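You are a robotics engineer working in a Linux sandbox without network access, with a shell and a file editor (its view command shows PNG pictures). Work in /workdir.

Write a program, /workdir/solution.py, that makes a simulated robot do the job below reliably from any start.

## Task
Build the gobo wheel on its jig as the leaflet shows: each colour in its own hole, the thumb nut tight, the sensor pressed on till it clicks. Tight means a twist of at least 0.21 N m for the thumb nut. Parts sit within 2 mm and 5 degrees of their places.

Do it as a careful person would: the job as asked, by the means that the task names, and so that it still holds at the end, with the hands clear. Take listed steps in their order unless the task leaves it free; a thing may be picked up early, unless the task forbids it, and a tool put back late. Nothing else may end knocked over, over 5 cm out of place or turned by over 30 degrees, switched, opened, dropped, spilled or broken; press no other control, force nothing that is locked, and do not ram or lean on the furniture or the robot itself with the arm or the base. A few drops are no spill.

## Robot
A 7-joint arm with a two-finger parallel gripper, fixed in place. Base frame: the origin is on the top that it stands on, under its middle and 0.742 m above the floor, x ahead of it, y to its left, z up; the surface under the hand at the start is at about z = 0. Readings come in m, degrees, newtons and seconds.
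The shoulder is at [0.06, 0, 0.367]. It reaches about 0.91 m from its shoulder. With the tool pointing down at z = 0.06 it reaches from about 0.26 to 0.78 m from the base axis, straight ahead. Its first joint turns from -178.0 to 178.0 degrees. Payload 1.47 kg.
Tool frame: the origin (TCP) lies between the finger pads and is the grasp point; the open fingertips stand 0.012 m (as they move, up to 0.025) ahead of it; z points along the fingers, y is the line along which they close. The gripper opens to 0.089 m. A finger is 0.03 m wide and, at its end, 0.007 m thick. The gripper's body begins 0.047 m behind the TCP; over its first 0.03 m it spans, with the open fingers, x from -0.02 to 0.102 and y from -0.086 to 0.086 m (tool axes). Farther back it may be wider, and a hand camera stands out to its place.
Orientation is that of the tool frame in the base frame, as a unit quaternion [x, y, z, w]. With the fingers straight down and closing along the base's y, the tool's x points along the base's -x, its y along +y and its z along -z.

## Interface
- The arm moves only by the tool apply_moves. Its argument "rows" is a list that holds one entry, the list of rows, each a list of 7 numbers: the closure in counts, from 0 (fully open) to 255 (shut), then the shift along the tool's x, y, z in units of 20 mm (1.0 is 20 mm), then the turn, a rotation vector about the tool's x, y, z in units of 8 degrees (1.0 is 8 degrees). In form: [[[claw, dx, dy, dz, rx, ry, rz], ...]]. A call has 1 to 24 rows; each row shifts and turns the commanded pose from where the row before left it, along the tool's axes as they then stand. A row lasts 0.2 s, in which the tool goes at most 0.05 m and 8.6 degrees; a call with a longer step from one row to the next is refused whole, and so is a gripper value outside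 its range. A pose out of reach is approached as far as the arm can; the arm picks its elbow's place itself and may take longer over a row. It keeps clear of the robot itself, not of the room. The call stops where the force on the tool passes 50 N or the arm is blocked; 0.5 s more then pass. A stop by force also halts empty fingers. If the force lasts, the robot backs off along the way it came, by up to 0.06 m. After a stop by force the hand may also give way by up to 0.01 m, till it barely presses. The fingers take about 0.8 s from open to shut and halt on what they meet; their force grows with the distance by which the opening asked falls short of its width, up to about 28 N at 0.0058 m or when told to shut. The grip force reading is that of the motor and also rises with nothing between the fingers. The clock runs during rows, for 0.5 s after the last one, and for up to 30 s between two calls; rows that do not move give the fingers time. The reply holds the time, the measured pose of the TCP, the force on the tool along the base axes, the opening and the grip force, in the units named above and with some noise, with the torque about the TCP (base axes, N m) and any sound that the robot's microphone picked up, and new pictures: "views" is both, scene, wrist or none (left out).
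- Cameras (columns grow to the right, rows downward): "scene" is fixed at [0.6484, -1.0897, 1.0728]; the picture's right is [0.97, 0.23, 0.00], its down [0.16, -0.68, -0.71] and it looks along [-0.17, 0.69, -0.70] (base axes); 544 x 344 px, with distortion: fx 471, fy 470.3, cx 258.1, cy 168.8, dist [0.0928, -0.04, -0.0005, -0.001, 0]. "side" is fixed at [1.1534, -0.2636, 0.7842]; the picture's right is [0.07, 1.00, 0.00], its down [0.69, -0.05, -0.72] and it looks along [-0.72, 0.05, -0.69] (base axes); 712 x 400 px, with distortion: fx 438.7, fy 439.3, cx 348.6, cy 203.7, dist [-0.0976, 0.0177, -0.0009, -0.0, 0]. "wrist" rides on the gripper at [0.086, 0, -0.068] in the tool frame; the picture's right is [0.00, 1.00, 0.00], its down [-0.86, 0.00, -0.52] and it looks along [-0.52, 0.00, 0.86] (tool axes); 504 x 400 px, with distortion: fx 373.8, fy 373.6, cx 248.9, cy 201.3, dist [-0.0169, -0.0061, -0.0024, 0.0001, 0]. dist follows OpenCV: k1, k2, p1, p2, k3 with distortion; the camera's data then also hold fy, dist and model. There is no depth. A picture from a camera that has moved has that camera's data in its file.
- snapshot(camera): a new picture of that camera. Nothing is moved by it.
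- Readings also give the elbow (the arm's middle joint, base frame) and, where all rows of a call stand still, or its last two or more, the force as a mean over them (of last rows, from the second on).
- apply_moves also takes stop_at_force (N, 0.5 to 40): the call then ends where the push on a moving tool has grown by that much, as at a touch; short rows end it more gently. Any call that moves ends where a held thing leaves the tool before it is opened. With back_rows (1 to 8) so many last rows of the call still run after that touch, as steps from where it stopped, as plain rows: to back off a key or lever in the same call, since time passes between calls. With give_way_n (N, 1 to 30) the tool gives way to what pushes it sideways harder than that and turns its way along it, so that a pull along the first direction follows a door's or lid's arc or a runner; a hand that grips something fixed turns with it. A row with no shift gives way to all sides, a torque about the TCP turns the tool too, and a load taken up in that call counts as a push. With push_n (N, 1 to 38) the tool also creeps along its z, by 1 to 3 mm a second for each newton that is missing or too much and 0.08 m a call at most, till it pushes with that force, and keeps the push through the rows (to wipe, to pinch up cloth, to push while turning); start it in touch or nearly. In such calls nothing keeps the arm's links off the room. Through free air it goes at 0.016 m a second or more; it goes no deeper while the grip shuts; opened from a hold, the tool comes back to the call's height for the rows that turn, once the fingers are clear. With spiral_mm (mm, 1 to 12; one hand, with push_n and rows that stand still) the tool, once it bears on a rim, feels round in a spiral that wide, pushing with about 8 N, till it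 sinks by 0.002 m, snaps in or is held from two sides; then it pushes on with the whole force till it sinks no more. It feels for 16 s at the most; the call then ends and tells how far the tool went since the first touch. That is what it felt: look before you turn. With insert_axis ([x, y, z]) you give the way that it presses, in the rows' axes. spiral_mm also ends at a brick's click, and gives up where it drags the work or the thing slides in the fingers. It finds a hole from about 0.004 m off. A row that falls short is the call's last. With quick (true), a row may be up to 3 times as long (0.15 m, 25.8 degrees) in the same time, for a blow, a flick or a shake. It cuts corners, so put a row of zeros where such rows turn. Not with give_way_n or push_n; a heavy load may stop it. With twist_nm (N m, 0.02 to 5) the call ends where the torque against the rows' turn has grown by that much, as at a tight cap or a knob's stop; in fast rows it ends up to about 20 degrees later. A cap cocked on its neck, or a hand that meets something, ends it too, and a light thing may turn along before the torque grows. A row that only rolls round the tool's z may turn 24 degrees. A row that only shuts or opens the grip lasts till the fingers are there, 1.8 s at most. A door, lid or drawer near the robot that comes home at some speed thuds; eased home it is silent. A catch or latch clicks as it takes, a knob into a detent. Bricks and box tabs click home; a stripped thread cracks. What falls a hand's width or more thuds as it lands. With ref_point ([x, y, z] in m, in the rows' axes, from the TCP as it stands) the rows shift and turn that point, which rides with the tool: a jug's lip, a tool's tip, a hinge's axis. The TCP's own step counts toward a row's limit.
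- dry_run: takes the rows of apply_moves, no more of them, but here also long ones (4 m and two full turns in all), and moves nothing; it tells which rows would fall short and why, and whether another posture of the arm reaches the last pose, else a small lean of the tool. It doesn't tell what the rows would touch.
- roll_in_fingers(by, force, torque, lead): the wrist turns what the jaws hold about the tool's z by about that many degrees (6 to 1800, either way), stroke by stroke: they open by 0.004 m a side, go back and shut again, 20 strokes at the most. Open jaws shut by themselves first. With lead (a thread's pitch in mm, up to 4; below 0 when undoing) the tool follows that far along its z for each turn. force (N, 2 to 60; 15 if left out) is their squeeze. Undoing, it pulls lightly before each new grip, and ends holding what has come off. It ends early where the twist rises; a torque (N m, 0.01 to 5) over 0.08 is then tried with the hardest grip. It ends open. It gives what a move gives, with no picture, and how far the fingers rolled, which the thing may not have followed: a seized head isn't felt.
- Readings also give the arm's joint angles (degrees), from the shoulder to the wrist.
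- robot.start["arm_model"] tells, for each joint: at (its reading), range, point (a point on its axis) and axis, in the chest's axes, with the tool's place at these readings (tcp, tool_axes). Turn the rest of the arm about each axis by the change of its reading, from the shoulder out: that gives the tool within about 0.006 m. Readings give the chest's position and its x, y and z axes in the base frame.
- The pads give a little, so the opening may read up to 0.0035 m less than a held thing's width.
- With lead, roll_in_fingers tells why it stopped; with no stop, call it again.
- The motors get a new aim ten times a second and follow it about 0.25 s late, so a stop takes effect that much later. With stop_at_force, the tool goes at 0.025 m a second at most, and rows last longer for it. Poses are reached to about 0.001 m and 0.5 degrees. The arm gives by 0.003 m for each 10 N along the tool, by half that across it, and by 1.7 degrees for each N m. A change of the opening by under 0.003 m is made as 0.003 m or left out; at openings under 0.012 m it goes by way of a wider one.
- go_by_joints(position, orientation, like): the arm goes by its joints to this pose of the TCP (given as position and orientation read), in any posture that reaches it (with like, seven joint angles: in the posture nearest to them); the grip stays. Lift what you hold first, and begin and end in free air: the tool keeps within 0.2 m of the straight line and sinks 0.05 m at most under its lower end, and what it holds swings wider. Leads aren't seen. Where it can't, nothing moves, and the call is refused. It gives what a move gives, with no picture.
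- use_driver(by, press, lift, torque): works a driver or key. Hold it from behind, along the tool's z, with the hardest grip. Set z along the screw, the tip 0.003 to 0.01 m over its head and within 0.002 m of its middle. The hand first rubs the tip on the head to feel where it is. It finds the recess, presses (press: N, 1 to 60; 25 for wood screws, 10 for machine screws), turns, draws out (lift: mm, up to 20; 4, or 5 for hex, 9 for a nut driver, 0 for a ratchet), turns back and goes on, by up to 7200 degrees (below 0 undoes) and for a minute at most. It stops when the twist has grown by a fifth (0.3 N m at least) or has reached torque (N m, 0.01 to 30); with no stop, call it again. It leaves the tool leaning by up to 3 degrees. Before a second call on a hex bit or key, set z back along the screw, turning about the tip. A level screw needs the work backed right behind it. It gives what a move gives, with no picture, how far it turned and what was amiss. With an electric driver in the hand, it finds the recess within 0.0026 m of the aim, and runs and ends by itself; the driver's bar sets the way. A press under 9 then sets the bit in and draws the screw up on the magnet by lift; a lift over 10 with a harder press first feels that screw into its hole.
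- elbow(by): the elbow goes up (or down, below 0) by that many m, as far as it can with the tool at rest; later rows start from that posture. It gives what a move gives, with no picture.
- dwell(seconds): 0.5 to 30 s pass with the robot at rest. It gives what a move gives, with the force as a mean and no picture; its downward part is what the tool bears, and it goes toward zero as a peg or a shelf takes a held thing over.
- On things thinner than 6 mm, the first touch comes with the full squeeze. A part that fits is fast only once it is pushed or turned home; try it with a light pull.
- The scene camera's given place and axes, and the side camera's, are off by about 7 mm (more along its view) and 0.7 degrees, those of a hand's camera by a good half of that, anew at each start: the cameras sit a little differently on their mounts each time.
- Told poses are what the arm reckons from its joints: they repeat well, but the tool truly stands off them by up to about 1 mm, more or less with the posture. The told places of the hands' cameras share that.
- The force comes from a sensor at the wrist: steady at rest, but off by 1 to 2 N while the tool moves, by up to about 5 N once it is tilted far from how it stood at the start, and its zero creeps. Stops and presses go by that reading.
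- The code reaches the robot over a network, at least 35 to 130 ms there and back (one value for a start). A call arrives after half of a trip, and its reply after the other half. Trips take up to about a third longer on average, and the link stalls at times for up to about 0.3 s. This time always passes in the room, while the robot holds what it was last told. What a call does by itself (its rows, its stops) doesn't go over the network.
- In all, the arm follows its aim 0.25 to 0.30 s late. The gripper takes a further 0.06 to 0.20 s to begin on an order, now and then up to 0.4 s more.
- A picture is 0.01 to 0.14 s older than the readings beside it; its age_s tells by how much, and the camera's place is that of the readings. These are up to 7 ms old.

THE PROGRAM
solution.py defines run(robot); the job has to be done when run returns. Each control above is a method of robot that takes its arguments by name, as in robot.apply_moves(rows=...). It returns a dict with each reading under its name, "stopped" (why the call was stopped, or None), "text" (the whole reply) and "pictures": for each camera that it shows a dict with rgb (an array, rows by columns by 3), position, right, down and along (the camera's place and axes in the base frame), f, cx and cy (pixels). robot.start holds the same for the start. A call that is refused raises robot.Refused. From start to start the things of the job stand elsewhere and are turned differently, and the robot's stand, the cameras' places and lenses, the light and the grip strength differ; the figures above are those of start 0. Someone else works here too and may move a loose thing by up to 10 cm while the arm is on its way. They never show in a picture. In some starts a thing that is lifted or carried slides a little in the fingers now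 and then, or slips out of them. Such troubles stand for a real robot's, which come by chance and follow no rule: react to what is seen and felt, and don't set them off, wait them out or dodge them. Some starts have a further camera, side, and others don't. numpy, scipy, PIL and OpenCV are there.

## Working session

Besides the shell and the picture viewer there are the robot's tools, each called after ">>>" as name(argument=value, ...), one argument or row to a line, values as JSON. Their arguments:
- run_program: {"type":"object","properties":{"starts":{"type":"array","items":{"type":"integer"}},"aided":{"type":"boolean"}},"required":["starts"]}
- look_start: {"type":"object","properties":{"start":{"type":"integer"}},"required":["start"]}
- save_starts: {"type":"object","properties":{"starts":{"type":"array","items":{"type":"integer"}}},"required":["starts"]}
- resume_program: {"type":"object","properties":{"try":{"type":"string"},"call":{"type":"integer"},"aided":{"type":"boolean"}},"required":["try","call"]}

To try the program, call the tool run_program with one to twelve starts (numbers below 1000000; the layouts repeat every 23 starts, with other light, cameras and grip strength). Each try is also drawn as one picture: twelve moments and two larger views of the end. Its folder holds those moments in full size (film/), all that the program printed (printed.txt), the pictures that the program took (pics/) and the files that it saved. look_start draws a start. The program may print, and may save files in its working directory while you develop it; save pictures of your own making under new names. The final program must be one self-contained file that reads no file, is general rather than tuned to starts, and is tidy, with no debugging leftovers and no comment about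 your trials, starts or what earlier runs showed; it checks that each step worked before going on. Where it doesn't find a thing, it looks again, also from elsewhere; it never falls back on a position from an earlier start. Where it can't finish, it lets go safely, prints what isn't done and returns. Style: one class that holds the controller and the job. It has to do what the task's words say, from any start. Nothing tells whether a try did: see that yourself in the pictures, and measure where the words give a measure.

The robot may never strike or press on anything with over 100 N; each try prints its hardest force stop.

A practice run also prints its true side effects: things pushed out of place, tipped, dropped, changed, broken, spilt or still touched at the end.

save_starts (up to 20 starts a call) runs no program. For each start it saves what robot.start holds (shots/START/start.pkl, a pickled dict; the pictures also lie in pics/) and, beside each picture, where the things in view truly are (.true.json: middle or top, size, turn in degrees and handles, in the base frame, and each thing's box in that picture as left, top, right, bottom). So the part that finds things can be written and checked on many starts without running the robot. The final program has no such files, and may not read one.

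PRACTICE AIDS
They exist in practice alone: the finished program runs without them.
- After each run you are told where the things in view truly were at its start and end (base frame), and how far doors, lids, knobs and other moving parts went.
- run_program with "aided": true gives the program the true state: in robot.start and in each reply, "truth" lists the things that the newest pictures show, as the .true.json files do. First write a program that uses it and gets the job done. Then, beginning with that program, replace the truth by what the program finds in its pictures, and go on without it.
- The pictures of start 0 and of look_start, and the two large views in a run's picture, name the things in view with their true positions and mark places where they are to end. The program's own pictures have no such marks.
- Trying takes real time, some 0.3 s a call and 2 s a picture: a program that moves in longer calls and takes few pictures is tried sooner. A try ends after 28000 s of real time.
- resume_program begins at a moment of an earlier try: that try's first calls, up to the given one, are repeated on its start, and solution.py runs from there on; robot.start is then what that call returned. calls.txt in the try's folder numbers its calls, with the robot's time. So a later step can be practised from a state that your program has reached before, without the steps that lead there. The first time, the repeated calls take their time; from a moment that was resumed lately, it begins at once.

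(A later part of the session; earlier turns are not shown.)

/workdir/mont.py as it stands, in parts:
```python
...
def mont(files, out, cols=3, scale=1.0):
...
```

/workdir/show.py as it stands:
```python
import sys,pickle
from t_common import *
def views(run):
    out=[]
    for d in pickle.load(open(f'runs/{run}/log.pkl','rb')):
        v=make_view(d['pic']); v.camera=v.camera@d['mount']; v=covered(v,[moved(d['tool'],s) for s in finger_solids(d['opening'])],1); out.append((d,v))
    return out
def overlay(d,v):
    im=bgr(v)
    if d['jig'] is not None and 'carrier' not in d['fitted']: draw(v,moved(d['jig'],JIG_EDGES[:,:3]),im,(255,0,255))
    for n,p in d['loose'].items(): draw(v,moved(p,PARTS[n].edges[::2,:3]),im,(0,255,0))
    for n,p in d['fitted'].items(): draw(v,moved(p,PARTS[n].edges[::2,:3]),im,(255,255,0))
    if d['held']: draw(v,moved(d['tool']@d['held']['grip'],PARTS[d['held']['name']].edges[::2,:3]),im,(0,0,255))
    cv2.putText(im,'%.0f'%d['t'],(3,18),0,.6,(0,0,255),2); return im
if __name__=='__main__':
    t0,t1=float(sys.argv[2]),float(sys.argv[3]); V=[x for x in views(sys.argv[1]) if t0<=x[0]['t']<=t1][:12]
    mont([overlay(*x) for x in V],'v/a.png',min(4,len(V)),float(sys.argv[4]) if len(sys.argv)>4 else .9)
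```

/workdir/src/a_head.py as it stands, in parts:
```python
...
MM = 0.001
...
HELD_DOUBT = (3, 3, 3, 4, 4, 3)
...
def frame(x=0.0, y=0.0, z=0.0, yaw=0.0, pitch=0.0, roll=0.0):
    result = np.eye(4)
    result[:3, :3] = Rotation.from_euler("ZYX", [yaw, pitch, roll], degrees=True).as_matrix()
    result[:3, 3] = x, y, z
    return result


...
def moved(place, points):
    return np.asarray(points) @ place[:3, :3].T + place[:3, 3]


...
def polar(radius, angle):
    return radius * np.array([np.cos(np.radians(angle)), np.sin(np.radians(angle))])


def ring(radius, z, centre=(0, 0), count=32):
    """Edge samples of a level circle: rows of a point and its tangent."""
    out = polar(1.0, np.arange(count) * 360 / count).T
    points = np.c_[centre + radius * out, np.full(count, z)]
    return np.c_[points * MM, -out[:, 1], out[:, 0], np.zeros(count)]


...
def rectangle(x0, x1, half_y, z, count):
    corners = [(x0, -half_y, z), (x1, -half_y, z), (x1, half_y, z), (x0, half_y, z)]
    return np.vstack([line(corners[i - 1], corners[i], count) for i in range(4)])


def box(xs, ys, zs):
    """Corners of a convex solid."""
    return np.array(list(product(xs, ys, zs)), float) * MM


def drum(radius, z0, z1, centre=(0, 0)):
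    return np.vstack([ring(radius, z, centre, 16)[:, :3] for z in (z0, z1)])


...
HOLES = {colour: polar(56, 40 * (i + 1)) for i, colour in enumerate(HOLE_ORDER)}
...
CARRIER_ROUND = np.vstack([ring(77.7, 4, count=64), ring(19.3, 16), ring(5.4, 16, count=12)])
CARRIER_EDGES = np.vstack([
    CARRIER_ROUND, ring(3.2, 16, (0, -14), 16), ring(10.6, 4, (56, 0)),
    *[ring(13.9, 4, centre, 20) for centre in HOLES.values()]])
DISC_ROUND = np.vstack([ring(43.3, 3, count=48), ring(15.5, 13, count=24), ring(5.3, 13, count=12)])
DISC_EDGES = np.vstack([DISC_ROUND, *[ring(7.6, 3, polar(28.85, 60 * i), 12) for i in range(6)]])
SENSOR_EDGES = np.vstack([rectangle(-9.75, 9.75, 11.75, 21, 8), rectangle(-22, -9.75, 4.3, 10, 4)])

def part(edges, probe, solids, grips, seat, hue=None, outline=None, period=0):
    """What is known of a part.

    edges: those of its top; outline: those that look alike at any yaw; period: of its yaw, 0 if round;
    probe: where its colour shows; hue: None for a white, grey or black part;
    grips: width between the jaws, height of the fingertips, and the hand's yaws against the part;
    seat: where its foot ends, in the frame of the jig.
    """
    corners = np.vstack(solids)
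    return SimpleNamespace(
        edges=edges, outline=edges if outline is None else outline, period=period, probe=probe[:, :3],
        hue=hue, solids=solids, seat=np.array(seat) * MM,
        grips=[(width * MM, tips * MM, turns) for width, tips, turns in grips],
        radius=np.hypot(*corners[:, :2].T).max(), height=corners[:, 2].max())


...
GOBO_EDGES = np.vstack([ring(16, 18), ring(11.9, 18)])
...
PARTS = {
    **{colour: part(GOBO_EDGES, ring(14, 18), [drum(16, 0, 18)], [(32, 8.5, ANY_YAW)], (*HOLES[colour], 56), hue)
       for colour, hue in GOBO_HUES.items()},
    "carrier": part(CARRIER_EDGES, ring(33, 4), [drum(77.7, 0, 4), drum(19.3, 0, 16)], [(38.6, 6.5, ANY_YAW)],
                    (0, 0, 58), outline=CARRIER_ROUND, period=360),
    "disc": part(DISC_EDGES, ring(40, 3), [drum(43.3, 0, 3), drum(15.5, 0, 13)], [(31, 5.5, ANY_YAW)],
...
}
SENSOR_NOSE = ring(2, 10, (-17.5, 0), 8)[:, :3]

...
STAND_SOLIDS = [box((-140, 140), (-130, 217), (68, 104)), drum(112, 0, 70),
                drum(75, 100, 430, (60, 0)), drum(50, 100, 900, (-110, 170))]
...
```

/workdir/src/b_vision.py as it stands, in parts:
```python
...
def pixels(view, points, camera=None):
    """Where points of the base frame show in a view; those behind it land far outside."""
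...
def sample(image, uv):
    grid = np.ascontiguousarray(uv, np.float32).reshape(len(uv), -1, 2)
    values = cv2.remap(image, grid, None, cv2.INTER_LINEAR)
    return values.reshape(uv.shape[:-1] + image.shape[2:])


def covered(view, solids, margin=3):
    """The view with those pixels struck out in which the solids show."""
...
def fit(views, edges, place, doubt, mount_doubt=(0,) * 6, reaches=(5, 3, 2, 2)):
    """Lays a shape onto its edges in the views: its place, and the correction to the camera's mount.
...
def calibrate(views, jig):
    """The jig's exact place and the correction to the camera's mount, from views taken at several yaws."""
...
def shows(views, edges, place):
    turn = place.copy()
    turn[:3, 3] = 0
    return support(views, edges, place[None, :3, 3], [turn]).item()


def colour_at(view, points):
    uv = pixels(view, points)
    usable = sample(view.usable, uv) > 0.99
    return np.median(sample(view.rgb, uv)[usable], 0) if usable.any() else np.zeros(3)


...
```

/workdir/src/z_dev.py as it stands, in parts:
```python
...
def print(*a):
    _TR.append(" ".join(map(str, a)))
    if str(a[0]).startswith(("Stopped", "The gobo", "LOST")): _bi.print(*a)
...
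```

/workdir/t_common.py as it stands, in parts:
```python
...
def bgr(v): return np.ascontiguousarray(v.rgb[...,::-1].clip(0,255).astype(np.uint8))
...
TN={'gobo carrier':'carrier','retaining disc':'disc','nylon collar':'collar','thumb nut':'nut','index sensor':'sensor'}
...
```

```bash
cd /workdir && cat > t8.py <<'E'
from show import *
def tr(d,n):
    for t in d['truth'] or []:
        k=TN.get(t['name'],t['name'].split()[0] if t['name'].endswith('gobo') else None)
        if k==n: return t
def load(run):
    V=views(run)
    close=[(d,v) for d,v in V if d['jig'] is not None and not d['loose'] and d['t']<100]
    jig,mount=calibrate([covered(v,STAND_SOLIDS) for d,v in close],close[0][0]['jig'])
    for d,v in V: v.camera=v.camera@np.linalg.inv(d['mount'])@mount
    return V,jig
if __name__=='__main__':
  for s in range(4):
    V,jig=load(f'012_start{s}')
    if s==0: print(V[20][0]['truth'][0])
    for i,(d,v) in enumerate(V):
        if d['loose'] and i+1<len(V) and V[i+1][0]['held'] and not d['held']:
            n=V[i+1][0]['held']['name']
            if n not in HOLES: continue
            r=[]
            for dd,vv in V[i-1:i+1]:
              t=tr(dd,n)
              if not t: continue
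              for E in (GOBO_EDGES,ring(11.9,18),ring(16,18),ring(15,18)):
                p,_=fit([vv],E,frame(*t['centre'][:2],0),(3,3,0,0,0,0),reaches=(6,4,2,2))
                r.append((dd['tool'][:3,:3].T@np.r_[p[:2,3]-t['centre'][:2],0])[:2].round(4)*1000)
              r.append('|')
            print(s,'%7s'%n,*r)
E
python3 t8.py
```

```text
{'name': 'gobo carrier', 'centre': [0.26, -0.24, 0.008], 'size': [0.155, 0.155, 0.016], 'yaw': -89.0, 'tilt': 0, 'foot_top_z': [0.0, 0.016]}
0  orange [-1.   0.6] [-1.   0.7] [-0.1 -0.1] [ 2.1 -0.7] | [-0.8  0.3] [-0.9  0.2] [-0.8  0.3] [0.3 0.1] |
0   green [-0.   0.6] [-0.   0.6] [0.1 0.5] [2.  0.1] | [-0.3  0.9] [-0.4  0.9] [-0.2  0.9] [0.9 1.1] |
0   white [ 0.1 -0.1] [ 0.1 -0.1] [ 0.1 -0. ] [ 2.  -0.1] | [-0.3  0.6] [-0.4  0.6] [-0.2  0.6] [0.9 1. ] |
0     red [-0.2  0.2] [-0.2  0.2] [-0.1  0.2] [1.7 0. ] | [-0.5  0.5] [-0.6  0.5] [-0.4  0.5] [0.6 1. ] |
0    pink [0.1 0.5] [0.1 0.5] [ 0.8 -0.1] [ 1.1 -1.2] | [-0.4  0.3] [-0.5  0.3] [-0.3  0.3] [0.7 0.2] |
0    blue [-0.   0.4] [-0.1  0.5] [0.4 0. ] [ 2.8 -0.8] | [-0.2  1. ] [-0.3  1. ] [-0.2  1. ] [0.8 1.3] |
0  yellow [-0.4  1.1] [-0.4  1.1] [-0.3  1. ] [ 1.  -0.3] | [0.2 0.4] [0.1 0.4] [0.2 0.3] [1.3 0.7] |
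0  purple [-0.5  0.4] [-0.5  0.5] [-0.4  0.4] [ 0.5 -0.5] | [ 0.  -0.1] [-0.  -0.1] [ 0.1 -0.1] [ 0.2 -1.3] |
1  orange [-0.3  0.3] [-0.3  0.3] [0.5 0.8] [ 1.1 -1.2] | [-0.6 -0.3] [-0.6 -0.3] [-0.6 -0.3] [ 0.4 -0.8] |
1   green [-0.7 -0.3] [-0.7 -0.3] [ 0.2 -0.7] [2.5 0.7] | [-0.5 -0.6] [-0.5 -0.6] [-0.4 -0.6] [ 0.6 -0.9] |
1   white [-0.4 -0.2] [-0.3 -0.2] [0.7 0.4] [0.7 1.5] | [ 0.2 -0.4] [ 0.1 -0.4] [ 0.2 -0.3] [ 0.1 -1.7] |
2  orange [-1.3  0.1] [-1.2  0.1] [-0.5  0.6] [1.8 1.1] | [-1.8  0.4] [-1.9  0.4] [-0.6  0.5] [0.5 0.3] |
2   green [-1.5  0.4] [-1.5  0.5] [-0.7 -0.1] [ 0.6 -0.4] | [-2.  -0.1] [-2.  -0.1] [-1.  -0.9] [ 0.4 -0.5] |
2   white [-1.2  0. ] [-1.2  0. ] [-1.  -0.4] [ 2.  -0.3] | [-1.5 -0.2] [-1.6 -0.3] [-0.3 -0.6] [ 1.  -0.5] |
2     red [-1.7  0.3] [-1.7  0.3] [-1.  -0.3] [ 1.1 -1.3] | [-2.3  0.6] [-2.3  0.6] [-0.3 -1.1] [ 0.5 -0.1] |
2    pink [-0.6  0.1] [-0.6  0.1] [0.1 0.8] [2.6 0.3] | [-1.6  0.2] [-1.6  0.3] [-0.8  0.8] [1.3 0.4] |
2    blue [-1.3 -0. ] [-1.3 -0. ] [-0.6 -0.9] [1.1 0.2] | [-1.8 -0.1] [-1.8 -0.1] [-1.1 -1. ] [ 0.5 -0.7] |
2  yellow [-1.7  0.4] [-1.7  0.4] [-1.  -0.3] [ 1.4 -0.8] | [-1.9  0.7] [-2.   0.7] [-0.9  0.1] [1.1 0.1] |
2  purple [-1.6  0.1] [-1.7  0.1] [-1.5  0.1] [ 0.3 -0.7] | [-1.  -0.2] [-0.7  0.1] [-0.7 -0.6] [0.3 0.4] |
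3  orange [-1.5 -0.6] [-1.4 -0.5] [-0.6  0.1] [1.6 0.9] | [-1.3 -0.3] [-1.3 -0.3] [-1.3 -0.3] [-0.1 -0.5] |
3   green [-1.7 -0.5] [-1.6 -0.6] [-0.8 -0.9] [ 1.6 -0.1] | [-1.9 -0.9] [-2.  -0.9] [-1.8 -0.9] [ 0.5 -1.1] |
```

```bash
cd /workdir && grep -n -B8 -A22 "LOST" runs/012_start0/trace.txt | cut -c1-230; cat runs/012_start0/printed.txt | head -20; grep -h "STOPPED\|HEARD" runs/012_start*/trace.txt
```

```text
150- 370.9 feel (527.0 -386.4 33.4 y320.0 t0.0 tw-0) -> False (527.5 -386.4 32.9 y-39.9 t0.0 tw-0) F[0.1, 0.2, 0.0] o48.0 cpu0.0
151- 373.6 note_grip yellow 0.0320 <527.0 -386.4 0.0 y0.0 t0.0> -> True {name=yellow width=0.0320 grip=<-0.4 0.5 33.0 y-39.9 t0.0> seen=<0.8 0.5 32.0 y-39.9 t0.6>} o32.8 cpu0.1
152- 375.1 take_up yellow -> {pose=(527.4 -386.6 33.4 y320.0 t0.0 tw-0) width=0.0320 opening=0.0480 direct=True cost=0.0000}  cpu3.8
153-   HEARD thud 378.2
154-   STOPPED stopped in row 7: the held thing left the tool; the commanded pose is now the measured one 378.2
155- 378.2 travel (349.4 -103.5 106.0 y-70.0 t0.0 tw-50) (349.4 -103.5 89.0 y-70.0 t0.0 tw-50) -> False q[9, 22, -37, 130, 24, 34, 9] cpu0.8
156- 380.7 travel (349.3 -103.6 106.0 y-80.0 t0.0 tw-60) (349.3 -103.6 89.0 y-80.0 t0.0 tw-60) -> True q[32, 2, -50, 162, 6, 17, 56] cpu0.6
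157- 380.7 lower_onto_seat yellow -> False  cpu1.5
158:LOST yellow
159- 388.3 travel (191.6 -430.3 420.0 y-73.0 t10.0 tw0) -> True q[6, -37, -60, 117, -36, 76, 28] cpu0.1
160- 391.8 travel (457.3 -211.3 420.0 y-28.0 t10.0 tw0) -> True q[37, -26, -53, 118, -24, 70, 19] cpu0.0
161- 395.5 travel (490.3 131.6 420.0 y17.0 t10.0 tw0) -> True q[62, -18, -39, 118, -14, 67, 11] cpu0.0
162- 399.0 travel (271.3 397.3 420.0 y62.0 t10.0 tw0) -> True q[82, -15, -18, 119, -6, 65, 4] cpu0.0
163- 402.5 travel (-71.6 430.3 420.0 y107.0 t10.0 tw0) -> True q[106, -14, 1, 119, 0, 65, 0] cpu0.0
164- 407.4 travel (292.3 574.9 420.0 y68.0 t31.0 tw0) -> True q[81, 6, -13, 107, 2, 36, -2] cpu0.0
165- 411.9 travel (574.0 346.7 420.0 y34.0 t31.0 tw0) -> True q[65, 7, -33, 107, 7, 36, -5] cpu0.0
166- 416.4 travel (680.0 0.0 420.0 y0.0 t31.0 tw0) -> True q[46, 8, -49, 107, 10, 37, -7] cpu0.0
167- 420.9 travel (574.0 -346.7 420.0 y-34.0 t31.0 tw0) -> True q[26, 12, -64, 107, 19, 38, -12] cpu0.0
168- 424.6 travel (292.3 -574.9 420.0 y-68.0 t31.0 tw0) -> True q[-2, 16, -72, 106, 25, 39, -17] cpu0.0
169- 428.3 travel (-68.9 -606.5 420.0 y-102.0 t31.0 tw0) -> True q[-33, 20, -76, 106, 31, 41, -20] cpu0.0
170- 429.2 find_parts [11] -> {'disc', 'nut', 'yellow', 'collar', 'sensor', 'purple'}  cpu13.4
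171- 429.2 search yellow -> None  cpu14.5
172- 447.6 travel (492.3 -284.1 153.4 y330.0 t0.0 tw3) (492.3 -284.1 33.4 y330.0 t0.0 tw3) -> True q[6, 31, -42, 116, 29, 44, -23] cpu0.1
173- 448.4 find_parts [view] -> {'yellow', 'purple'}  cpu1.4
174- 452.8 travel (492.4 -284.0 69.4 y330.0 t0.0 tw3) (492.4 -284.0 33.4 y330.0 t0.0 tw3) -> True q[0, 42, -34, 114, 39, 36, -30] cpu0.0
175- 453.6 find_parts [view] -> {'yellow', 'purple'}  cpu1.4
176- 458.2 feel (492.1 -283.8 33.4 y330.0 t0.0 tw3) -> False (491.9 -284.5 33.5 y-30.1 t-0.2 tw3) F[0.0, 0.0, 0.4] o48.4 cpu0.0
177- 460.3 note_grip yellow 0.0320 <492.1 -283.8 0.0 y0.0 t0.0> -> True {name=yellow width=0.0320 grip=<0.1 0.4 33.6 y-30.1 t0.2> seen=<0.6 0.3 33.2 y-30.1 t0.4>} o32.8 cpu0.1
178- 461.8 take_up yellow -> {pose=(492.4 -284.0 33.4 y330.0 t0.0 tw3) width=0.0320 opening=0.0480 direct=True cost=0.0013}  cpu17.8
179- 465.4 travel (349.1 -103.0 106.6 y-70.2 t0.1 tw-51) (349.1 -103.0 89.6 y-70.2 t0.1 tw-51) -> True q[48, 2, -66, 162, 7, 17, 45] cpu0.5
180- 466.3 check_grip view -> True {name=yellow width=0.0320 grip=<0.0 0.5 33.8 y-30.1 t0.2> seen=<0.6 0.4 33.4 y-30.1 t0.3>} o32.8 cpu0.0
LOST yellow
Stopped: sensor could not be gripped. Not done: sensor.
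   HEARD thud 378.2
   STOPPED stopped in row 7: the held thing left the tool; the commanded pose is now the measured one 378.2
   STOPPED stopped in row 2: it sank and bears again, or is held from two sides; the commanded pose is now the measured one 576.2
   STOPPED the twist at the wrist rose to the torque asked for 768.1
   STOPPED stopped in row 2: it sank and bears again, or is held from two sides; the commanded pose is now the measured one 145.5
   STOPPED stopped in row 2: it sank and bears again, or is held from two sides; the commanded pose is now the measured one 238.1
   STOPPED stopped in row 2: it sank and bears again, or is held from two sides; the commanded pose is now the measured one 281.1
   STOPPED the twist at the wrist rose to the torque asked for 723.4
   STOPPED stopped in row 2: it sank and bears again, or is held from two sides; the commanded pose is now the measured one 140.0
```

```bash
cd /workdir && cat > t9.py <<'E'
import pickle,sys,numpy as np
run=sys.argv[1]; names=sys.argv[2:]
last={}
for d in pickle.load(open(f'runs/{run}/log.pkl','rb')):
    for t in d['truth'] or []:
        if any(n in t['name'] for n in names):
            k=(tuple(t['centre']),t['yaw'],t['tilt'])
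            if last.get(t['name'])!=k: print('%.0f'%d['t'],t['name'],*k, 'held',d['held'] and d['held']['name'])
            last[t['name']]=k
E
python3 t9.py 012_start0 carrier disc collar nut; python3 t9.py 012_start2 carrier disc collar nut
```

```text
11 gobo carrier (0.268, 0.029, 0.008) -31.0 0 held None
11 retaining disc (0.334, 0.28, 0.007) -65.0 0 held None
11 nylon collar (0.462, 0.169, 0.005) 64.0 0 held None
11 thumb nut (0.652, -0.044, 0.007) 11.0 0 held None
118 gobo carrier (0.267, 0.029, 0.008) -31.0 0 held None
133 gobo carrier (0.261, -0.24, 0.008) -89.0 0 held None
147 gobo carrier (0.26, -0.24, 0.008) -89.0 0 held None
153 gobo carrier (0.405, -0.096, 0.124) -50.0 0 held carrier
161 gobo carrier (0.405, -0.096, 0.066) -46.0 0 held None
190 gobo carrier (0.405, -0.096, 0.066) -48.0 0 held None
246 gobo carrier (0.405, -0.096, 0.066) -49.0 0 held None
275 gobo carrier (0.404, -0.096, 0.066) -51.0 0 held None
302 gobo carrier (0.404, -0.096, 0.066) -52.0 0 held None
331 gobo carrier (0.405, -0.096, 0.066) -52.0 0 held None
503 gobo carrier (0.405, -0.096, 0.066) -53.0 0 held None
527 retaining disc (0.405, -0.095, 0.122) -110.0 0 held disc
534 retaining disc (0.405, -0.095, 0.081) -110.0 0 held None
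554 nylon collar (0.405, -0.096, 0.12) 54.0 0 held collar
559 nylon collar (0.407, -0.096, 0.121) 54.0 3 held collar
581 nylon collar (0.405, -0.096, 0.092) 54.0 0 held None
600 thumb nut (0.405, -0.096, 0.122) -9.0 0 held nut
772 nylon collar (0.405, -0.096, 0.092) 53.0 0 held None
772 thumb nut (0.405, -0.096, 0.104) -21.0 0 held None
13 gobo carrier (0.248, 0.094, 0.008) -14.0 0 held None
13 retaining disc (0.469, 0.163, 0.007) -47.0 0 held None
13 nylon collar (0.358, 0.272, 0.005) 13.0 0 held None
13 thumb nut (0.454, -0.227, 0.007) -100.0 0 held None
119 gobo carrier (0.247, 0.095, 0.008) -14.0 0 held None
130 gobo carrier (0.22, 0.321, 0.008) 10.0 0 held None
150 gobo carrier (0.429, -0.06, 0.125) -43.0 0 held carrier
159 gobo carrier (0.43, -0.06, 0.066) -43.0 0 held None
191 gobo carrier (0.43, -0.061, 0.066) -45.0 0 held None
268 gobo carrier (0.43, -0.061, 0.066) -46.0 0 held white
286 gobo carrier (0.429, -0.061, 0.066) -44.0 0 held None
374 gobo carrier (0.43, -0.061, 0.066) -43.0 0 held None
403 gobo carrier (0.43, -0.06, 0.066) -42.0 0 held None
458 gobo carrier (0.43, -0.061, 0.066) -43.0 0 held None
479 retaining disc (0.43, -0.06, 0.123) -41.0 0 held disc
486 retaining disc (0.43, -0.06, 0.081) -40.0 0 held None
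506 nylon collar (0.429, -0.06, 0.12) -38.0 0 held collar
516 nylon collar (0.32, -0.161, 0.005) -59.0 0 held None
526 nylon collar (0.32, -0.161, 0.005) -60.0 0 held None
531 nylon collar (0.429, -0.06, 0.121) -40.0 0 held collar
538 nylon collar (0.43, -0.06, 0.092) -40.0 0 held None
551 thumb nut (0.454, -0.227, 0.007) -101.0 0 held None
557 thumb nut (0.431, -0.061, 0.123) -31.0 0 held nut
726 thumb nut (0.43, -0.06, 0.104) -53.0 0 held None
```

```bash
cd /workdir && awk '$1>140 && $1<200 || $1>495 && $1<520 || /FIT|HEARD/' runs/012_start2/trace.txt | cut -c1-200 | head -60; echo; awk '$1>148 && $1<165 || $1>550 && $1<585' runs/012_start0/trace.txt | cut -c1-200;  grep "FIT carrier" runs/012_start0/trace.txt
```

```text
 141.2 feel (219.5 320.7 30.9 y61.1 t0.0 tw-3) -> False (220.5 320.9 30.3 y61.3 t0.3 tw-2) F[0.3, 0.2, -0.5] o54.8 cpu0.0
 144.0 note_grip carrier 0.0386 <219.5 320.7 0.0 y11.1 t0.0> -> True {name=carrier width=0.0386 grip=<-0.2 0.2 30.0 y51.6 t0.2> seen=<-0.2 0.3 29.5 y51.6 t0.6>} o39.6 cpu0.1
 145.5 take_up carrier -> {pose=(219.6 321.2 30.9 y60.2 t0.0 tw-3) width=0.0386 opening=0.0546 direct=True cost=0.6879}  cpu5.2
 149.4 travel (429.0 -60.2 146.0 y11.1 t0.2 tw20) (429.0 -60.2 88.0 y11.1 t0.2 tw20) -> True q[11, 3, -20, 149, 2, 28, -21] cpu0.2
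 150.2 check_grip view -> True {name=carrier width=0.0386 grip=<-0.5 -0.2 30.0 y52.2 t0.1> seen=<-0.5 -0.1 29.5 y52.2 t0.3>} o39.2 cpu0.3
 155.4 feel (429.6 -60.6 85.0 y11.7 t-0.0 tw21) 4 -> True (429.8 -60.3 88.1 y11.5 t0.1 tw21) F[-0.5, -0.2, 0.0] o39.2 foot0.1 cpu0.0
 155.4 lower_onto_seat carrier -> True  cpu0.6
 157.8 let_go -> <429.3 -60.3 58.1 y-40.7 t0.3>  cpu0.0
   FIT carrier <-0.2 0.5 0.0 y-1.8 t0.0> free <0.2 0.6 0.9 y-2.0 t0.3> shows 0.78 0.79
 158.6 sits_right carrier <429.3 -60.3 58.1 y-40.7 t0.3> -> True  cpu0.1
 162.4 travel (655.9 -377.7 153.4 y330.0 t0.0 tw2) (655.9 -377.7 33.4 y330.0 t0.0 tw2) -> True q[-22, 64, -24, 50, 23, 70, -11] cpu0.1
 163.2 find_parts [view] -> {'orange', 'green', 'red', 'yellow'}  cpu1.6
 168.4 travel (654.5 -375.4 69.4 y330.0 t0.0 tw2) (654.5 -375.4 33.4 y330.0 t0.0 tw2) -> True q[-22, 71, -22, 51, 24, 62, -11] cpu0.0
 170.1 find_parts [view] -> {'orange'}  cpu1.5
 174.7 feel (653.9 -375.5 33.4 y330.0 t0.0 tw2) -> False (653.6 -375.8 33.9 y-29.8 t0.1 tw3) F[0.3, -0.1, -0.6] o48.8 cpu0.0
 176.9 note_grip orange 0.0320 <653.9 -375.5 0.0 y0.0 t0.0> -> True {name=orange width=0.0320 grip=<-0.5 0.0 33.9 y-29.8 t0.1> seen=<0.5 -0.0 33.1 y-29.8 t0.5>} o32.6 cpu0.1
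 178.5 take_up orange -> {pose=(654.5 -375.4 33.4 y330.0 t0.0 tw2) width=0.0320 opening=0.0480 direct=True cost=0.0006}  cpu3.6
 183.4 travel (403.4 -10.8 106.9 y-50.3 t0.1 tw-49) (403.4 -10.8 89.9 y-50.3 t0.1 tw-49) -> True q[30, 7, -30, 155, 10, 20, 42] cpu0.4
 184.2 check_grip view -> True {name=orange width=0.0320 grip=<0.4 -0.1 33.7 y-29.8 t0.2> seen=<1.4 -0.2 32.9 y-29.8 t0.7>} o32.6 cpu0.1
 184.2 follow_carrier view -> None <0.2 1.3 58.0 y-2.4 t0.0> cpu0.0
 187.2 feel (404.2 -9.5 86.7 y-50.3 t-0.1 tw-49) 4 -> True (405.1 -9.2 88.7 y-50.4 t-0.2 tw-49) F[0.6, 0.2, 0.8] o32.6 foot-1.0 cpu0.0
 187.2 lower_onto_seat orange -> True  cpu0.6
 190.1 let_go -> <405.5 -9.3 55.0 y-20.6 t0.4>  cpu0.0
   FIT orange <0.2 0.5 0.0 y19.9 t0.0> free <0.9 0.4 0.9 y19.9 t0.5> shows 0.88 0.88
 191.0 sits_right orange <405.5 -9.3 55.0 y-20.6 t0.4> -> True  cpu0.1
 193.9 travel (640.7 -173.5 153.4 y340.0 t0.0 tw-3) (640.7 -173.5 33.4 y340.0 t0.0 tw-3) -> True q[4, 41, -25, 92, 20, 52, -9] cpu0.1
 194.8 find_parts [view] -> {'red', 'blue', 'yellow', 'green', 'sensor'}  cpu1.8
 199.1 travel (641.9 -174.1 69.4 y340.0 t0.0 tw-3) (641.9 -174.1 33.4 y340.0 t0.0 tw-3) -> True q[1, 50, -21, 92, 24, 43, -11] cpu0.0
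 199.9 find_parts [view] -> {'red', 'green', 'yellow'}  cpu1.6
   FIT green <0.5 -0.4 0.0 y60.2 t0.0> free <1.0 0.3 0.9 y60.2 t0.7> shows 0.91 0.91
   FIT white <-1.8 -0.1 0.0 y30.4 t0.0> free <-1.3 0.3 0.6 y30.4 t0.6> shows 0.87 0.87
   FIT red <-0.0 0.5 0.0 y-0.3 t0.0> free <1.0 0.2 1.2 y-0.3 t0.6> shows 0.88 0.90
   FIT pink <0.4 0.6 0.0 y-100.1 t0.0> free <1.4 -0.3 1.3 y-100.1 t1.3> shows 0.88 0.89
   FIT blue <1.1 0.1 0.0 y-19.9 t0.0> free <2.2 0.7 1.2 y-19.9 t1.1> shows 0.88 0.89
   FIT yellow <0.5 -0.0 0.0 y-10.1 t0.0> free <1.6 -0.5 1.2 y-10.1 t1.0> shows 0.94 0.95
   FIT purple <0.1 1.1 0.0 y140.1 t0.0> free <-0.1 1.4 0.4 y140.1 t0.4> shows 0.89 0.89
   FIT disc <0.5 0.6 0.0 y60.9 t0.0> free <0.4 0.7 1.1 y60.7 t1.3> shows 0.45 0.44
 498.6 feel (358.1 271.7 27.7 y40.0 t0.0 tw-2) -> False (358.1 271.4 27.5 y40.3 t0.0 tw-2) F[0.2, -0.2, -0.2] o38.1 cpu0.0
 500.6 note_grip collar 0.0214 <358.1 271.7 0.0 y0.0 t0.0> -> True {name=collar width=0.0214 grip=<-0.2 0.0 27.5 y40.3 t0.0> seen=<-0.3 0.0 27.0 y40.4 t1.7>} o21.5 cpu0.1
 502.1 take_up collar -> {pose=(357.8 272.2 27.7 y40.0 t0.0 tw-2) width=0.0214 opening=0.0374 direct=True cost=0.0007}  cpu2.1
 505.4 travel (429.2 -60.6 143.5 y-10.2 t0.0 tw-1) (429.2 -60.6 114.5 y-10.2 t0.0 tw-1) -> True q[-30, 4, 21, 149, -2, 28, 3] cpu0.1
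 506.2 check_grip view -> False {name=collar width=0.0214 grip=<-0.2 0.5 27.5 y40.3 t2.1> seen=<-0.3 0.6 27.0 y40.3 t1.7>} o21.5 cpu0.1
 506.2 lower_onto_seat collar -> False  cpu0.2
 508.7 travel (320.7 -160.6 57.5 y-31.6 t-1.6 tw0) (320.7 -160.6 27.5 y-31.6 t-1.6 tw0) -> True q[-41, 14, 6, 159, -13, 8, 10] cpu0.2
 511.3 feel (320.7 -160.6 15.5 y-31.6 t-1.6 tw0) 4 -> True (320.7 -160.7 27.4 y-31.7 t-1.5 tw-0) F[-0.1, -0.2, -0.3] o21.5 foot-87.1 cpu0.0
 513.7 let_go -> <319.6 -160.7 -0.1 y-72.0 t1.5>  cpu0.0
 513.7 set_aside -> True  cpu0.3
 515.2 travel (319.6 -160.7 147.7 y-32.0 t0.0 tw-0) (319.6 -160.7 27.7 y-32.0 t0.0 tw-0) -> True q[-46, -10, 16, 162, 6, 27, -4] cpu0.0
 516.0 find_parts [view] -> {'collar'}  cpu0.9
 519.5 travel (320.3 -160.4 63.7 y330.0 t0.0 tw2) (320.3 -160.4 27.7 y330.0 t0.0 tw2) -> True q[-44, 13, 8, 161, -16, 7, 10] cpu0.0
   FIT collar <-0.3 0.4 0.0 y60.0 t0.0> free <1.0 1.0 2.7 y60.1 t1.7> shows 0.52 0.66
   FIT nut <-0.7 -0.3 0.0 y97.9 t0.0> free <0.5 0.1 1.5 y97.9 t0.8> shows 0.95 0.96
   FIT sensor <0.0 0.8 0.0 y3.0 t0.0> free <-0.5 1.1 -0.5 y4.5 t1.4> shows 0.02 0.04

 148.5 take_up carrier -> {pose=(260.9 -240.2 30.9 y-49.3 t0.0 tw1) width=0.0386 opening=0.0546 direct=True cost=0.6667}  cpu5.4
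 151.8 travel (404.9 -95.7 147.3 y-9.7 t-0.3 tw6) (404.9 -95.7 89.3 y-9.7 t-0.3 tw6) -> True q[22, 0, -38, 152, 0, 28, -5] cpu0.6
 152.7 check_grip view -> True {name=carrier width=0.0386 grip=<0.4 0.6 31.5 y40.5 t0.3> seen=<0.5 0.7 31.0 y40.4 t0.3>} o39.6 cpu0.3
 157.7 feel (404.7 -95.7 86.5 y-9.6 t-0.3 tw6) 4 -> True (404.6 -95.9 89.9 y-9.6 t-0.4 tw6) F[-0.6, 0.2, 1.3] o39.6 foot0.3 cpu0.0
 157.7 lower_onto_seat carrier -> True  cpu0.9
 160.6 let_go -> <404.7 -96.4 58.3 y-50.1 t0.1>  cpu0.0
 161.4 sits_right carrier <404.7 -96.4 58.3 y-50.1 t0.1> -> True  cpu0.1
 163.8 travel (456.0 20.5 153.4 y30.0 t0.0 tw27) (456.0 20.5 33.4 y30.0 t0.0 tw27) -> True q[30, 6, -26, 144, 5, 31, -30] cpu0.1
 164.7 find_parts [view] -> {'orange'}  cpu1.4
 553.0 travel (406.1 -96.1 143.7 y-20.2 t0.1 tw-5) (406.1 -96.1 114.7 y-20.2 t0.1 tw-5) -> True q[34, 2, -50, 152, 3, 28, 2] cpu0.2
 553.9 check_grip view -> True {name=collar width=0.0214 grip=<-1.7 0.7 28.2 y-10.1 t2.6> seen=<-2.1 0.7 28.5 y-10.1 t0.3>} o22.0 cpu0.1
 556.9 feel (407.9 -96.6 112.1 y-20.2 t-2.6 tw-5) 4 -> True (407.2 -96.9 125.4 y-20.1 t-2.5 tw-4) F[-0.3, -0.3, 0.0] o22.0 foot10.3 cpu0.0
 558.8 check_grip view -> True {name=collar width=0.0214 grip=<-1.9 0.8 28.0 y-10.1 t1.6> seen=<-2.3 0.8 28.3 y-10.1 t1.0>} o22.0 cpu0.1
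 561.6 feel (407.6 -96.6 112.0 y-20.2 t-1.5 tw-5) 4 -> True (407.1 -96.1 125.7 y-20.6 t-1.8 tw-5) F[-0.7, -0.7, -0.2] o22.0 foot10.7 cpu0.0
 577.3 feel (406.4 -96.9 112.0 y-20.3 t-1.8 tw-5) 4 -> True (406.4 -96.9 114.2 y-20.3 t-1.8 tw-5) F[0.1, 0.1, 0.7] o22.0 foot-0.8 cpu0.0
 577.3 lower_onto_seat collar -> True  cpu0.6
 580.4 let_go -> <403.5 -96.7 86.2 y-10.2 t0.5>  cpu0.0
 581.3 sits_right collar <403.5 -96.7 86.2 y-10.2 t0.5> -> True  cpu0.1
 583.7 travel (652.1 -43.7 149.0 y340.0 t0.0 tw-16) (652.1 -43.7 29.0 y340.0 t0.0 tw-16) -> True q[24, 42, -35, 96, 29, 52, -2] cpu0.0
 584.5 find_parts [view] -> {'nut', 'sensor'}  cpu0.8
   FIT carrier <-0.1 -0.2 0.0 y3.5 t0.0> free <-0.0 -0.1 0.7 y3.8 t0.2> shows 0.84 0.83
```

```bash
cd /workdir && cat > crop.py <<'E'
from show import *
# crop.py scale run:t0:t1 ...   crops round the fingers
ims=[]
for a in sys.argv[2:]:
    run,t0,t1=a.split(':')
    for d,v in views(run):
        if float(t0)<=d['t']<=float(t1):
            k=float(sys.argv[1]); raw=bgr(v)[190:380,150:350]; raw=cv2.resize(raw,None,fx=k,fy=k,interpolation=cv2.INTER_CUBIC)
            if d['held']:
                for u in pixels(v,moved(d['tool']@d['held']['seen'],PARTS[d['held']['name']].edges[::2,:3])):
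                    cv2.circle(raw,(int((u[0]-150+.5)*k),int((u[1]-190+.5)*k)),1,(0,0,255),-1)
            cv2.putText(raw,'%s %.0f'%(run[-2:],d['t']),(3,18),0,.6,(0,0,255),2); ims.append(raw)
mont(ims[:12],'v/a.png',4,1)
E
python3 crop.py 2 012_start0:547:560 012_start2:500:507 012_start2:525:532
```

```text
(no output)
```

View /workdir/v/a.png

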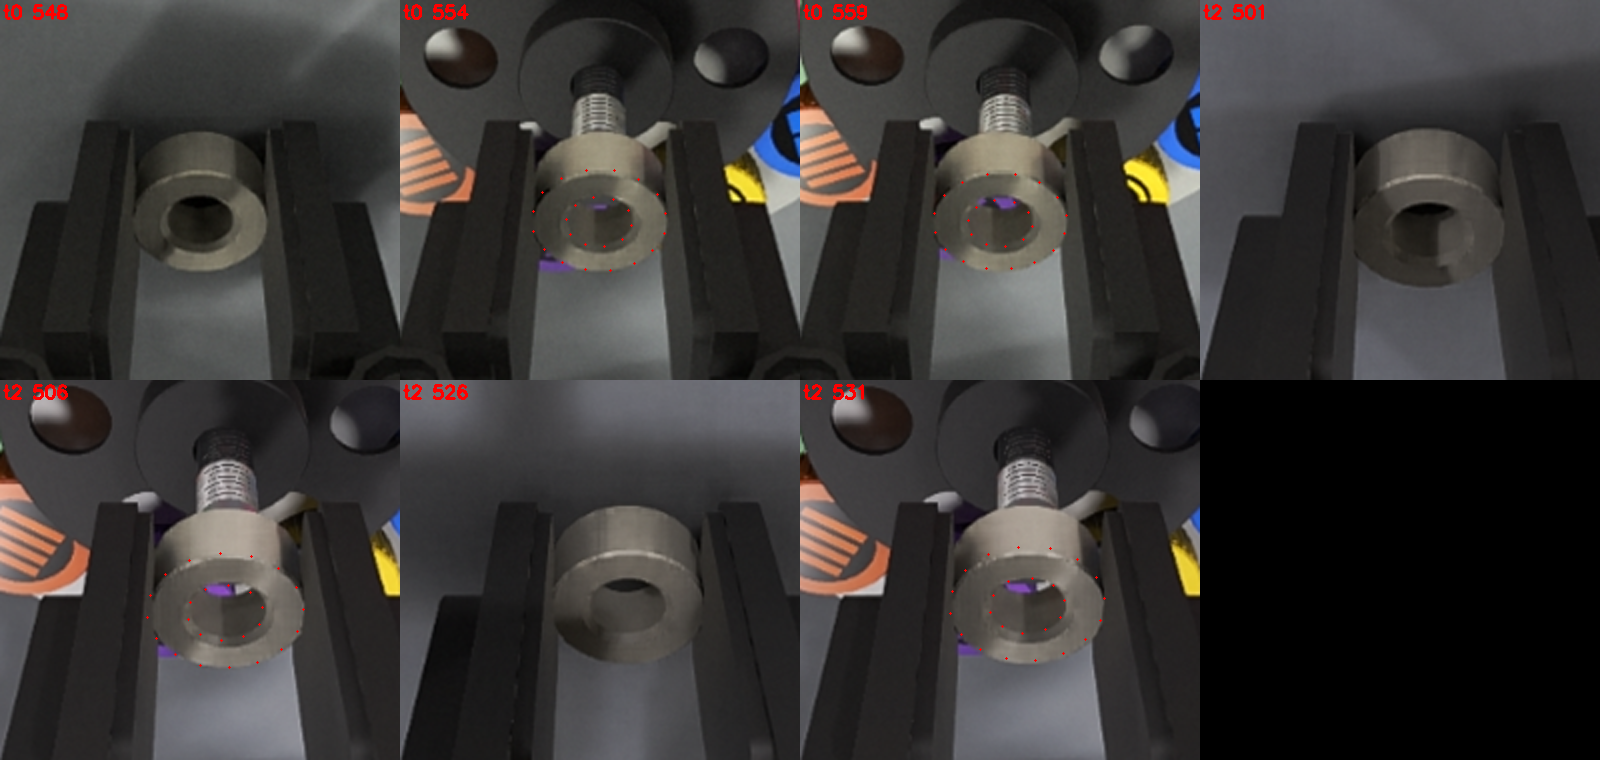

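```bash
cd /workdir && python3 - <<'E'
p='src/a_head.py'; s=open(p).read()
a=s.index("\n\ndef part(edges"); b=s.index("SENSOR_NOSE")
s=s[:a]+'''
def part(edges, foot, probe, solids, grips, seat, hue=None, outline=None, period=0):
    """What is known of a part.

    edges: those of its top; foot: the lower rim of what is gripped, of which only the near side shows;
    outline: edges that look alike at any yaw; period: of its yaw, 0 if round;
    probe: where its colour shows; hue: None for a white, grey or black part;
    grips: width between the jaws, height of the fingertips, and the hand's yaws against the part;
    seat: where its foot ends, in the frame of the jig.
    """
    corners = np.vstack(solids)
    return SimpleNamespace(
        edges=edges, foot=foot, outline=edges if outline is None else outline, period=period,
        probe=probe[:, :3], hue=hue, solids=solids, seat=np.array(seat) * MM,
        grips=[(width * MM, tips * MM, turns) for width, tips, turns in grips],
        radius=np.hypot(*corners[:, :2].T).max(), height=corners[:, 2].max())


ANY_YAW = range(0, 360, 10)
GOBO_EDGES = np.vstack([ring(16, 18), ring(11.9, 18)])
GOBO_HUES = dict(red=1, orange=23, yellow=53, green=127, blue=222, purple=266, pink=329, white=None)
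PARTS = {
    **{colour: part(GOBO_EDGES, ring(16, 6), ring(14, 18), [drum(16, 0, 18)], [(32, 8.5, ANY_YAW)],
                    (*HOLES[colour], 56), hue) for colour, hue in GOBO_HUES.items()},
    "carrier": part(CARRIER_EDGES, ring(19.3, 4), ring(33, 4), [drum(77.7, 0, 4), drum(19.3, 0, 16)],
                    [(38.6, 6.5, ANY_YAW)], (0, 0, 58), outline=CARRIER_ROUND, period=360),
    "disc": part(DISC_EDGES, ring(15.5, 3), ring(40, 3), [drum(43.3, 0, 3), drum(15.5, 0, 13)],
                 [(31, 5.5, ANY_YAW)], (0, 0, 74), outline=DISC_ROUND, period=60),
    "collar": part(np.vstack([ring(10.7, 10), ring(5.2, 10, count=20)]), ring(10.7, 0), ring(8, 10),
                   [drum(10.7, 0, 10)], [(21.4, 2.5, ANY_YAW)], (0, 0, 87)),
    "nut": part(np.vstack([ring(14.6, 13), ring(5.25, 13, count=20)]), ring(14.6, 0), ring(10, 13),
                [drum(14.6, 0, 13)], [(29.2, 4, ANY_YAW)], (0, 0, 97), hue=45),
    "sensor": part(SENSOR_EDGES, rectangle(-9.75, 9.75, 11.75, 0, 8), ring(6, 21),
                   [box((-9.75, 9.75), (-11.75, 11.75), (0, 21)), box((-22, 0), (-4.3, 4.3), (0, 10))],
                   [(23.5, 7, (0, 180)), (19.5, 12.5, (90, 270))], (94, 0, 62), hue=185,
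                   outline=ring(11, 21), period=360),
}
'''+s[b:]
open(p,'w').write(s)
p='src/b_vision.py'; s=open(p).read()
s=s.replace('''def colour_at(view''','''def near_edges(view, name, place):
    """A part's edges that a close view has a clear sight of."""
    shape = PARTS[name]
    to_camera = moved(np.linalg.inv(place), view.camera[:3, 3]) - shape.foot[:, :3]
    facing = (np.cross(shape.foot[:, 3:], [0, 0, 1]) * to_camera).sum(1) > 0.015
    edges = np.vstack([shape.edges, shape.foot[facing]])
    return edges[sample(view.usable, pixels(view, moved(place, edges[:, :3]))) > 0.99]


def colour_at(view''')
open(p,'w').write(s)
E
cat > t10.py <<'E'
from t8 import *
for s in range(4):
    V,jig=load(f'012_start{s}')
    for i,(d,v) in enumerate(V):
        if i+1<len(V) and V[i+1][0]['held'] and not d['held']:
            h=V[i+1][0]['held']; n=h['name']; t=tr(d,n); shape=PARTS[n]
            if not t: continue
            xy=np.array(t['centre'][:2])+(polar(.0062,t['yaw']) if n=='sensor' else 0)
            place=d['loose'][n]; res=[]
            for E in (shape.edges,near_edges(v,n,place)):
                p,_=fit([v],E,place,(2,2,0,0,0,3*bool(shape.period)),reaches=(8,5,3,2))
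                seen,_=fit([v],E,p,HELD_DOUBT,reaches=(3,2,2)); T=np.linalg.inv(d['tool']); g=T@p; seen=T@seen
                r='[%5.1f %5.1f] s%.2f'%(*(d['tool'][:3,:3].T@np.r_[p[:2,3]-xy,0])[:2]*1000,shows([v],E,p))
                for dd,vv in V[i+1:i+2]:
                    f,_=fit([vv],E,dd['tool']@seen,HELD_DOUBT,reaches=(3,2,2)); f2=np.linalg.inv(dd['tool'])@f
                    g2=f2@np.linalg.inv(seen)@g
                    r+=' d[%5.1f %5.1f %5.1f] r%.1f s%.2f'%(*(g2[:3,3]-g[:3,3])*1000,np.degrees(np.linalg.norm(Rotation.from_matrix(g2[:3,:3]@g[:3,:3].T).as_rotvec())),shows([vv],E,f))
                res.append(r)
            print(s,'%7s'%n,' | '.join(res))
E
python3 t10.py
```

```text
0 carrier [  0.4   0.2] s0.72 d[  0.2   0.0   0.3] r0.1 s0.85 | [  0.4   0.2] s0.71 d[  0.1   0.1   0.3] r0.2 s0.83
0  orange [ -0.8   0.3] s0.74 d[  0.8   0.4  -0.3] r0.3 s0.90 | [ -0.8   0.3] s0.73 d[  0.1   0.4   0.2] r0.3 s0.90
0   green [ -0.3   0.9] s0.74 d[  0.3   0.3  -0.1] r0.4 s0.80 | [ -0.2   0.9] s0.69 d[  0.1   0.3  -0.0] r0.3 s0.80
0   white [ -0.3   0.6] s0.90 d[ -0.5   0.3  -0.1] r0.6 s0.63 | [ -0.3   0.6] s0.87 d[ -0.2   0.2  -0.3] r0.1 s0.64
0     red [ -0.5   0.5] s0.77 d[ -0.2  -0.2   0.1] r0.2 s0.71 | [ -0.4   0.5] s0.76 d[  0.0  -0.1  -0.2] r0.3 s0.69
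0    pink [ -0.4   0.3] s0.86 d[  0.2  -0.1  -0.1] r0.1 s0.88 | [ -0.4   0.3] s0.83 d[  0.2  -0.0  -0.1] r0.2 s0.88
0    blue [ -0.2   1.0] s0.84 d[ -0.1  -0.3  -0.4] r0.1 s0.77 | [ -0.2   1.0] s0.81 d[ -0.3  -0.2  -0.4] r0.2 s0.76
0  yellow [  0.2   0.4] s0.83 d[  0.0   0.1   0.2] r0.1 s0.82 | [  0.2   0.4] s0.83 d[ -0.3   0.1   0.4] r0.1 s0.81
0  purple [  0.0  -0.1] s0.91 d[ -0.3  -0.1  -0.7] r0.3 s0.78 | [  0.1  -0.1] s0.85 d[ -0.2  -0.2  -0.6] r0.3 s0.77
0    disc [  0.2   1.0] s0.50 d[  0.2   0.0   0.2] r0.4 s0.58 | [  0.0   1.0] s0.50 d[  0.3  -0.0   0.2] r0.3 s0.58
0  collar [  0.3   0.4] s0.61 d[ -1.2   0.0   1.2] r1.9 s0.52 | [  0.2   0.4] s0.64 d[ -0.0  -0.0   0.2] r1.4 s0.46
0     nut [ -0.9   0.1] s0.85 d[  0.2   0.2   0.1] r0.5 s0.98 | [ -0.9   0.1] s0.69 d[  0.2   0.3   0.1] r0.6 s0.72
1 carrier [ -0.1   0.6] s0.85 d[  0.0  -0.5   0.2] r0.3 s0.74 | [ -0.1   0.6] s0.85 d[  0.1  -0.5   0.2] r0.4 s0.72
1  orange [  3.7   0.2] s0.21 d[  1.5   0.2  -0.7] r1.4 s0.20 | [  3.7   0.2] s0.22 d[ -0.0   0.2   0.6] r0.5 s0.21
1   green [  3.2   1.4] s0.22 d[ -0.2  -1.2   0.0] r2.2 s0.28 | [  3.0   1.7] s0.23 d[ -0.6  -0.9   0.4] r2.8 s0.21
1   white [  4.4   0.2] s0.36 d[ -0.1   0.2   0.4] r0.7 s0.34 | [  4.4   0.2] s0.32 d[  0.2   0.1   0.2] r0.2 s0.26
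2 carrier [ -0.5   0.2] s0.58 d[ -0.3  -0.4   0.0] r0.7 s0.53 | [ -0.5   0.2] s0.62 d[ -0.4  -0.3  -0.0] r0.7 s0.54
2  orange [ -1.8   0.4] s0.82 d[  0.8  -0.2  -0.1] r0.3 s0.91 | [ -1.8   0.4] s0.81 d[  0.5  -0.2   0.1] r0.4 s0.90
2   green [ -2.0  -0.1] s0.80 d[ -0.1   0.0   0.2] r0.2 s0.76 | [ -1.9  -0.1] s0.76 d[  0.1  -0.0   0.1] r0.2 s0.78
2   white [ -1.5  -0.2] s0.85 d[  0.2  -0.1  -0.1] r0.1 s0.89 | [ -1.5  -0.2] s0.84 d[  0.3  -0.1  -0.2] r0.1 s0.87
2     red [ -2.3   0.6] s0.84 d[  0.6   0.3  -0.2] r0.2 s0.68 | [ -2.2   0.6] s0.82 d[  0.5   0.3  -0.1] r0.2 s0.74
2    pink [ -1.6   0.3] s0.77 d[ -0.4   0.4   0.1] r0.5 s0.89 | [ -1.6   0.3] s0.75 d[ -0.0   0.4  -0.1] r0.5 s0.89
2    blue [ -1.8  -0.1] s0.63 d[ -0.1   0.1   0.1] r0.2 s0.79 | [ -1.7  -0.1] s0.64 d[ -0.1   0.2   0.1] r0.2 s0.80
2  yellow [ -1.9   0.7] s0.90 d[  0.7   0.2  -0.7] r0.4 s0.80 | [ -1.9   0.7] s0.87 d[  0.3   0.2  -0.5] r0.2 s0.81
2  purple [ -2.2   0.9] s0.77 d[  0.2  -0.7   0.3] r0.1 s0.82 | [ -2.2   0.9] s0.74 d[  0.5  -0.7   0.1] r0.3 s0.82
2    disc [ -0.7   0.2] s0.49 d[ -0.1   0.1  -0.2] r0.9 s0.57 | [ -0.5   0.3] s0.45 d[ -0.1   0.1  -0.2] r0.7 s0.56
2  collar [ -0.4   0.4] s0.46 d[ -0.1   0.5   0.2] r1.9 s0.37 | [ -1.2   0.7] s0.44 d[ -0.3   0.4   0.3] r1.4 s0.44
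2  collar [ -0.3   0.1] s0.56 d[ -0.2  -0.1  -0.2] r1.7 s0.38 | [ -0.4   0.1] s0.59 d[ -0.5  -0.0   0.1] r1.2 s0.47
2     nut [ -1.5   0.4] s0.82 d[  0.3  -0.1  -0.2] r0.1 s0.89 | [ -1.5   0.5] s0.68 d[  0.5  -0.2  -0.4] r0.3 s0.70
2  sensor [ -2.9   0.4] s0.32 d[  0.1  -0.1   0.1] r0.0 s0.50 | [ -0.9   0.7] s0.66 d[  0.1   0.0   0.0] r0.3 s0.81
3 carrier [ -0.4  -0.3] s0.84 d[  0.3  -0.3  -0.3] r0.1 s0.72 | [ -0.3  -0.3] s0.83 d[  0.3  -0.4  -0.4] r0.1 s0.69
3  orange [  2.3   1.7] s0.24 d[  1.0   0.1  -0.7] r0.4 s0.30 | [  2.3   1.8] s0.29 d[  0.2   0.2  -0.1] r0.5 s0.28
3   green [  2.2   0.2] s0.24 d[ -1.0  -0.0   1.4] r1.6 s0.29 | [  1.5   1.4] s0.27 d[  1.4   0.6  -1.0] r1.4 s0.24
```

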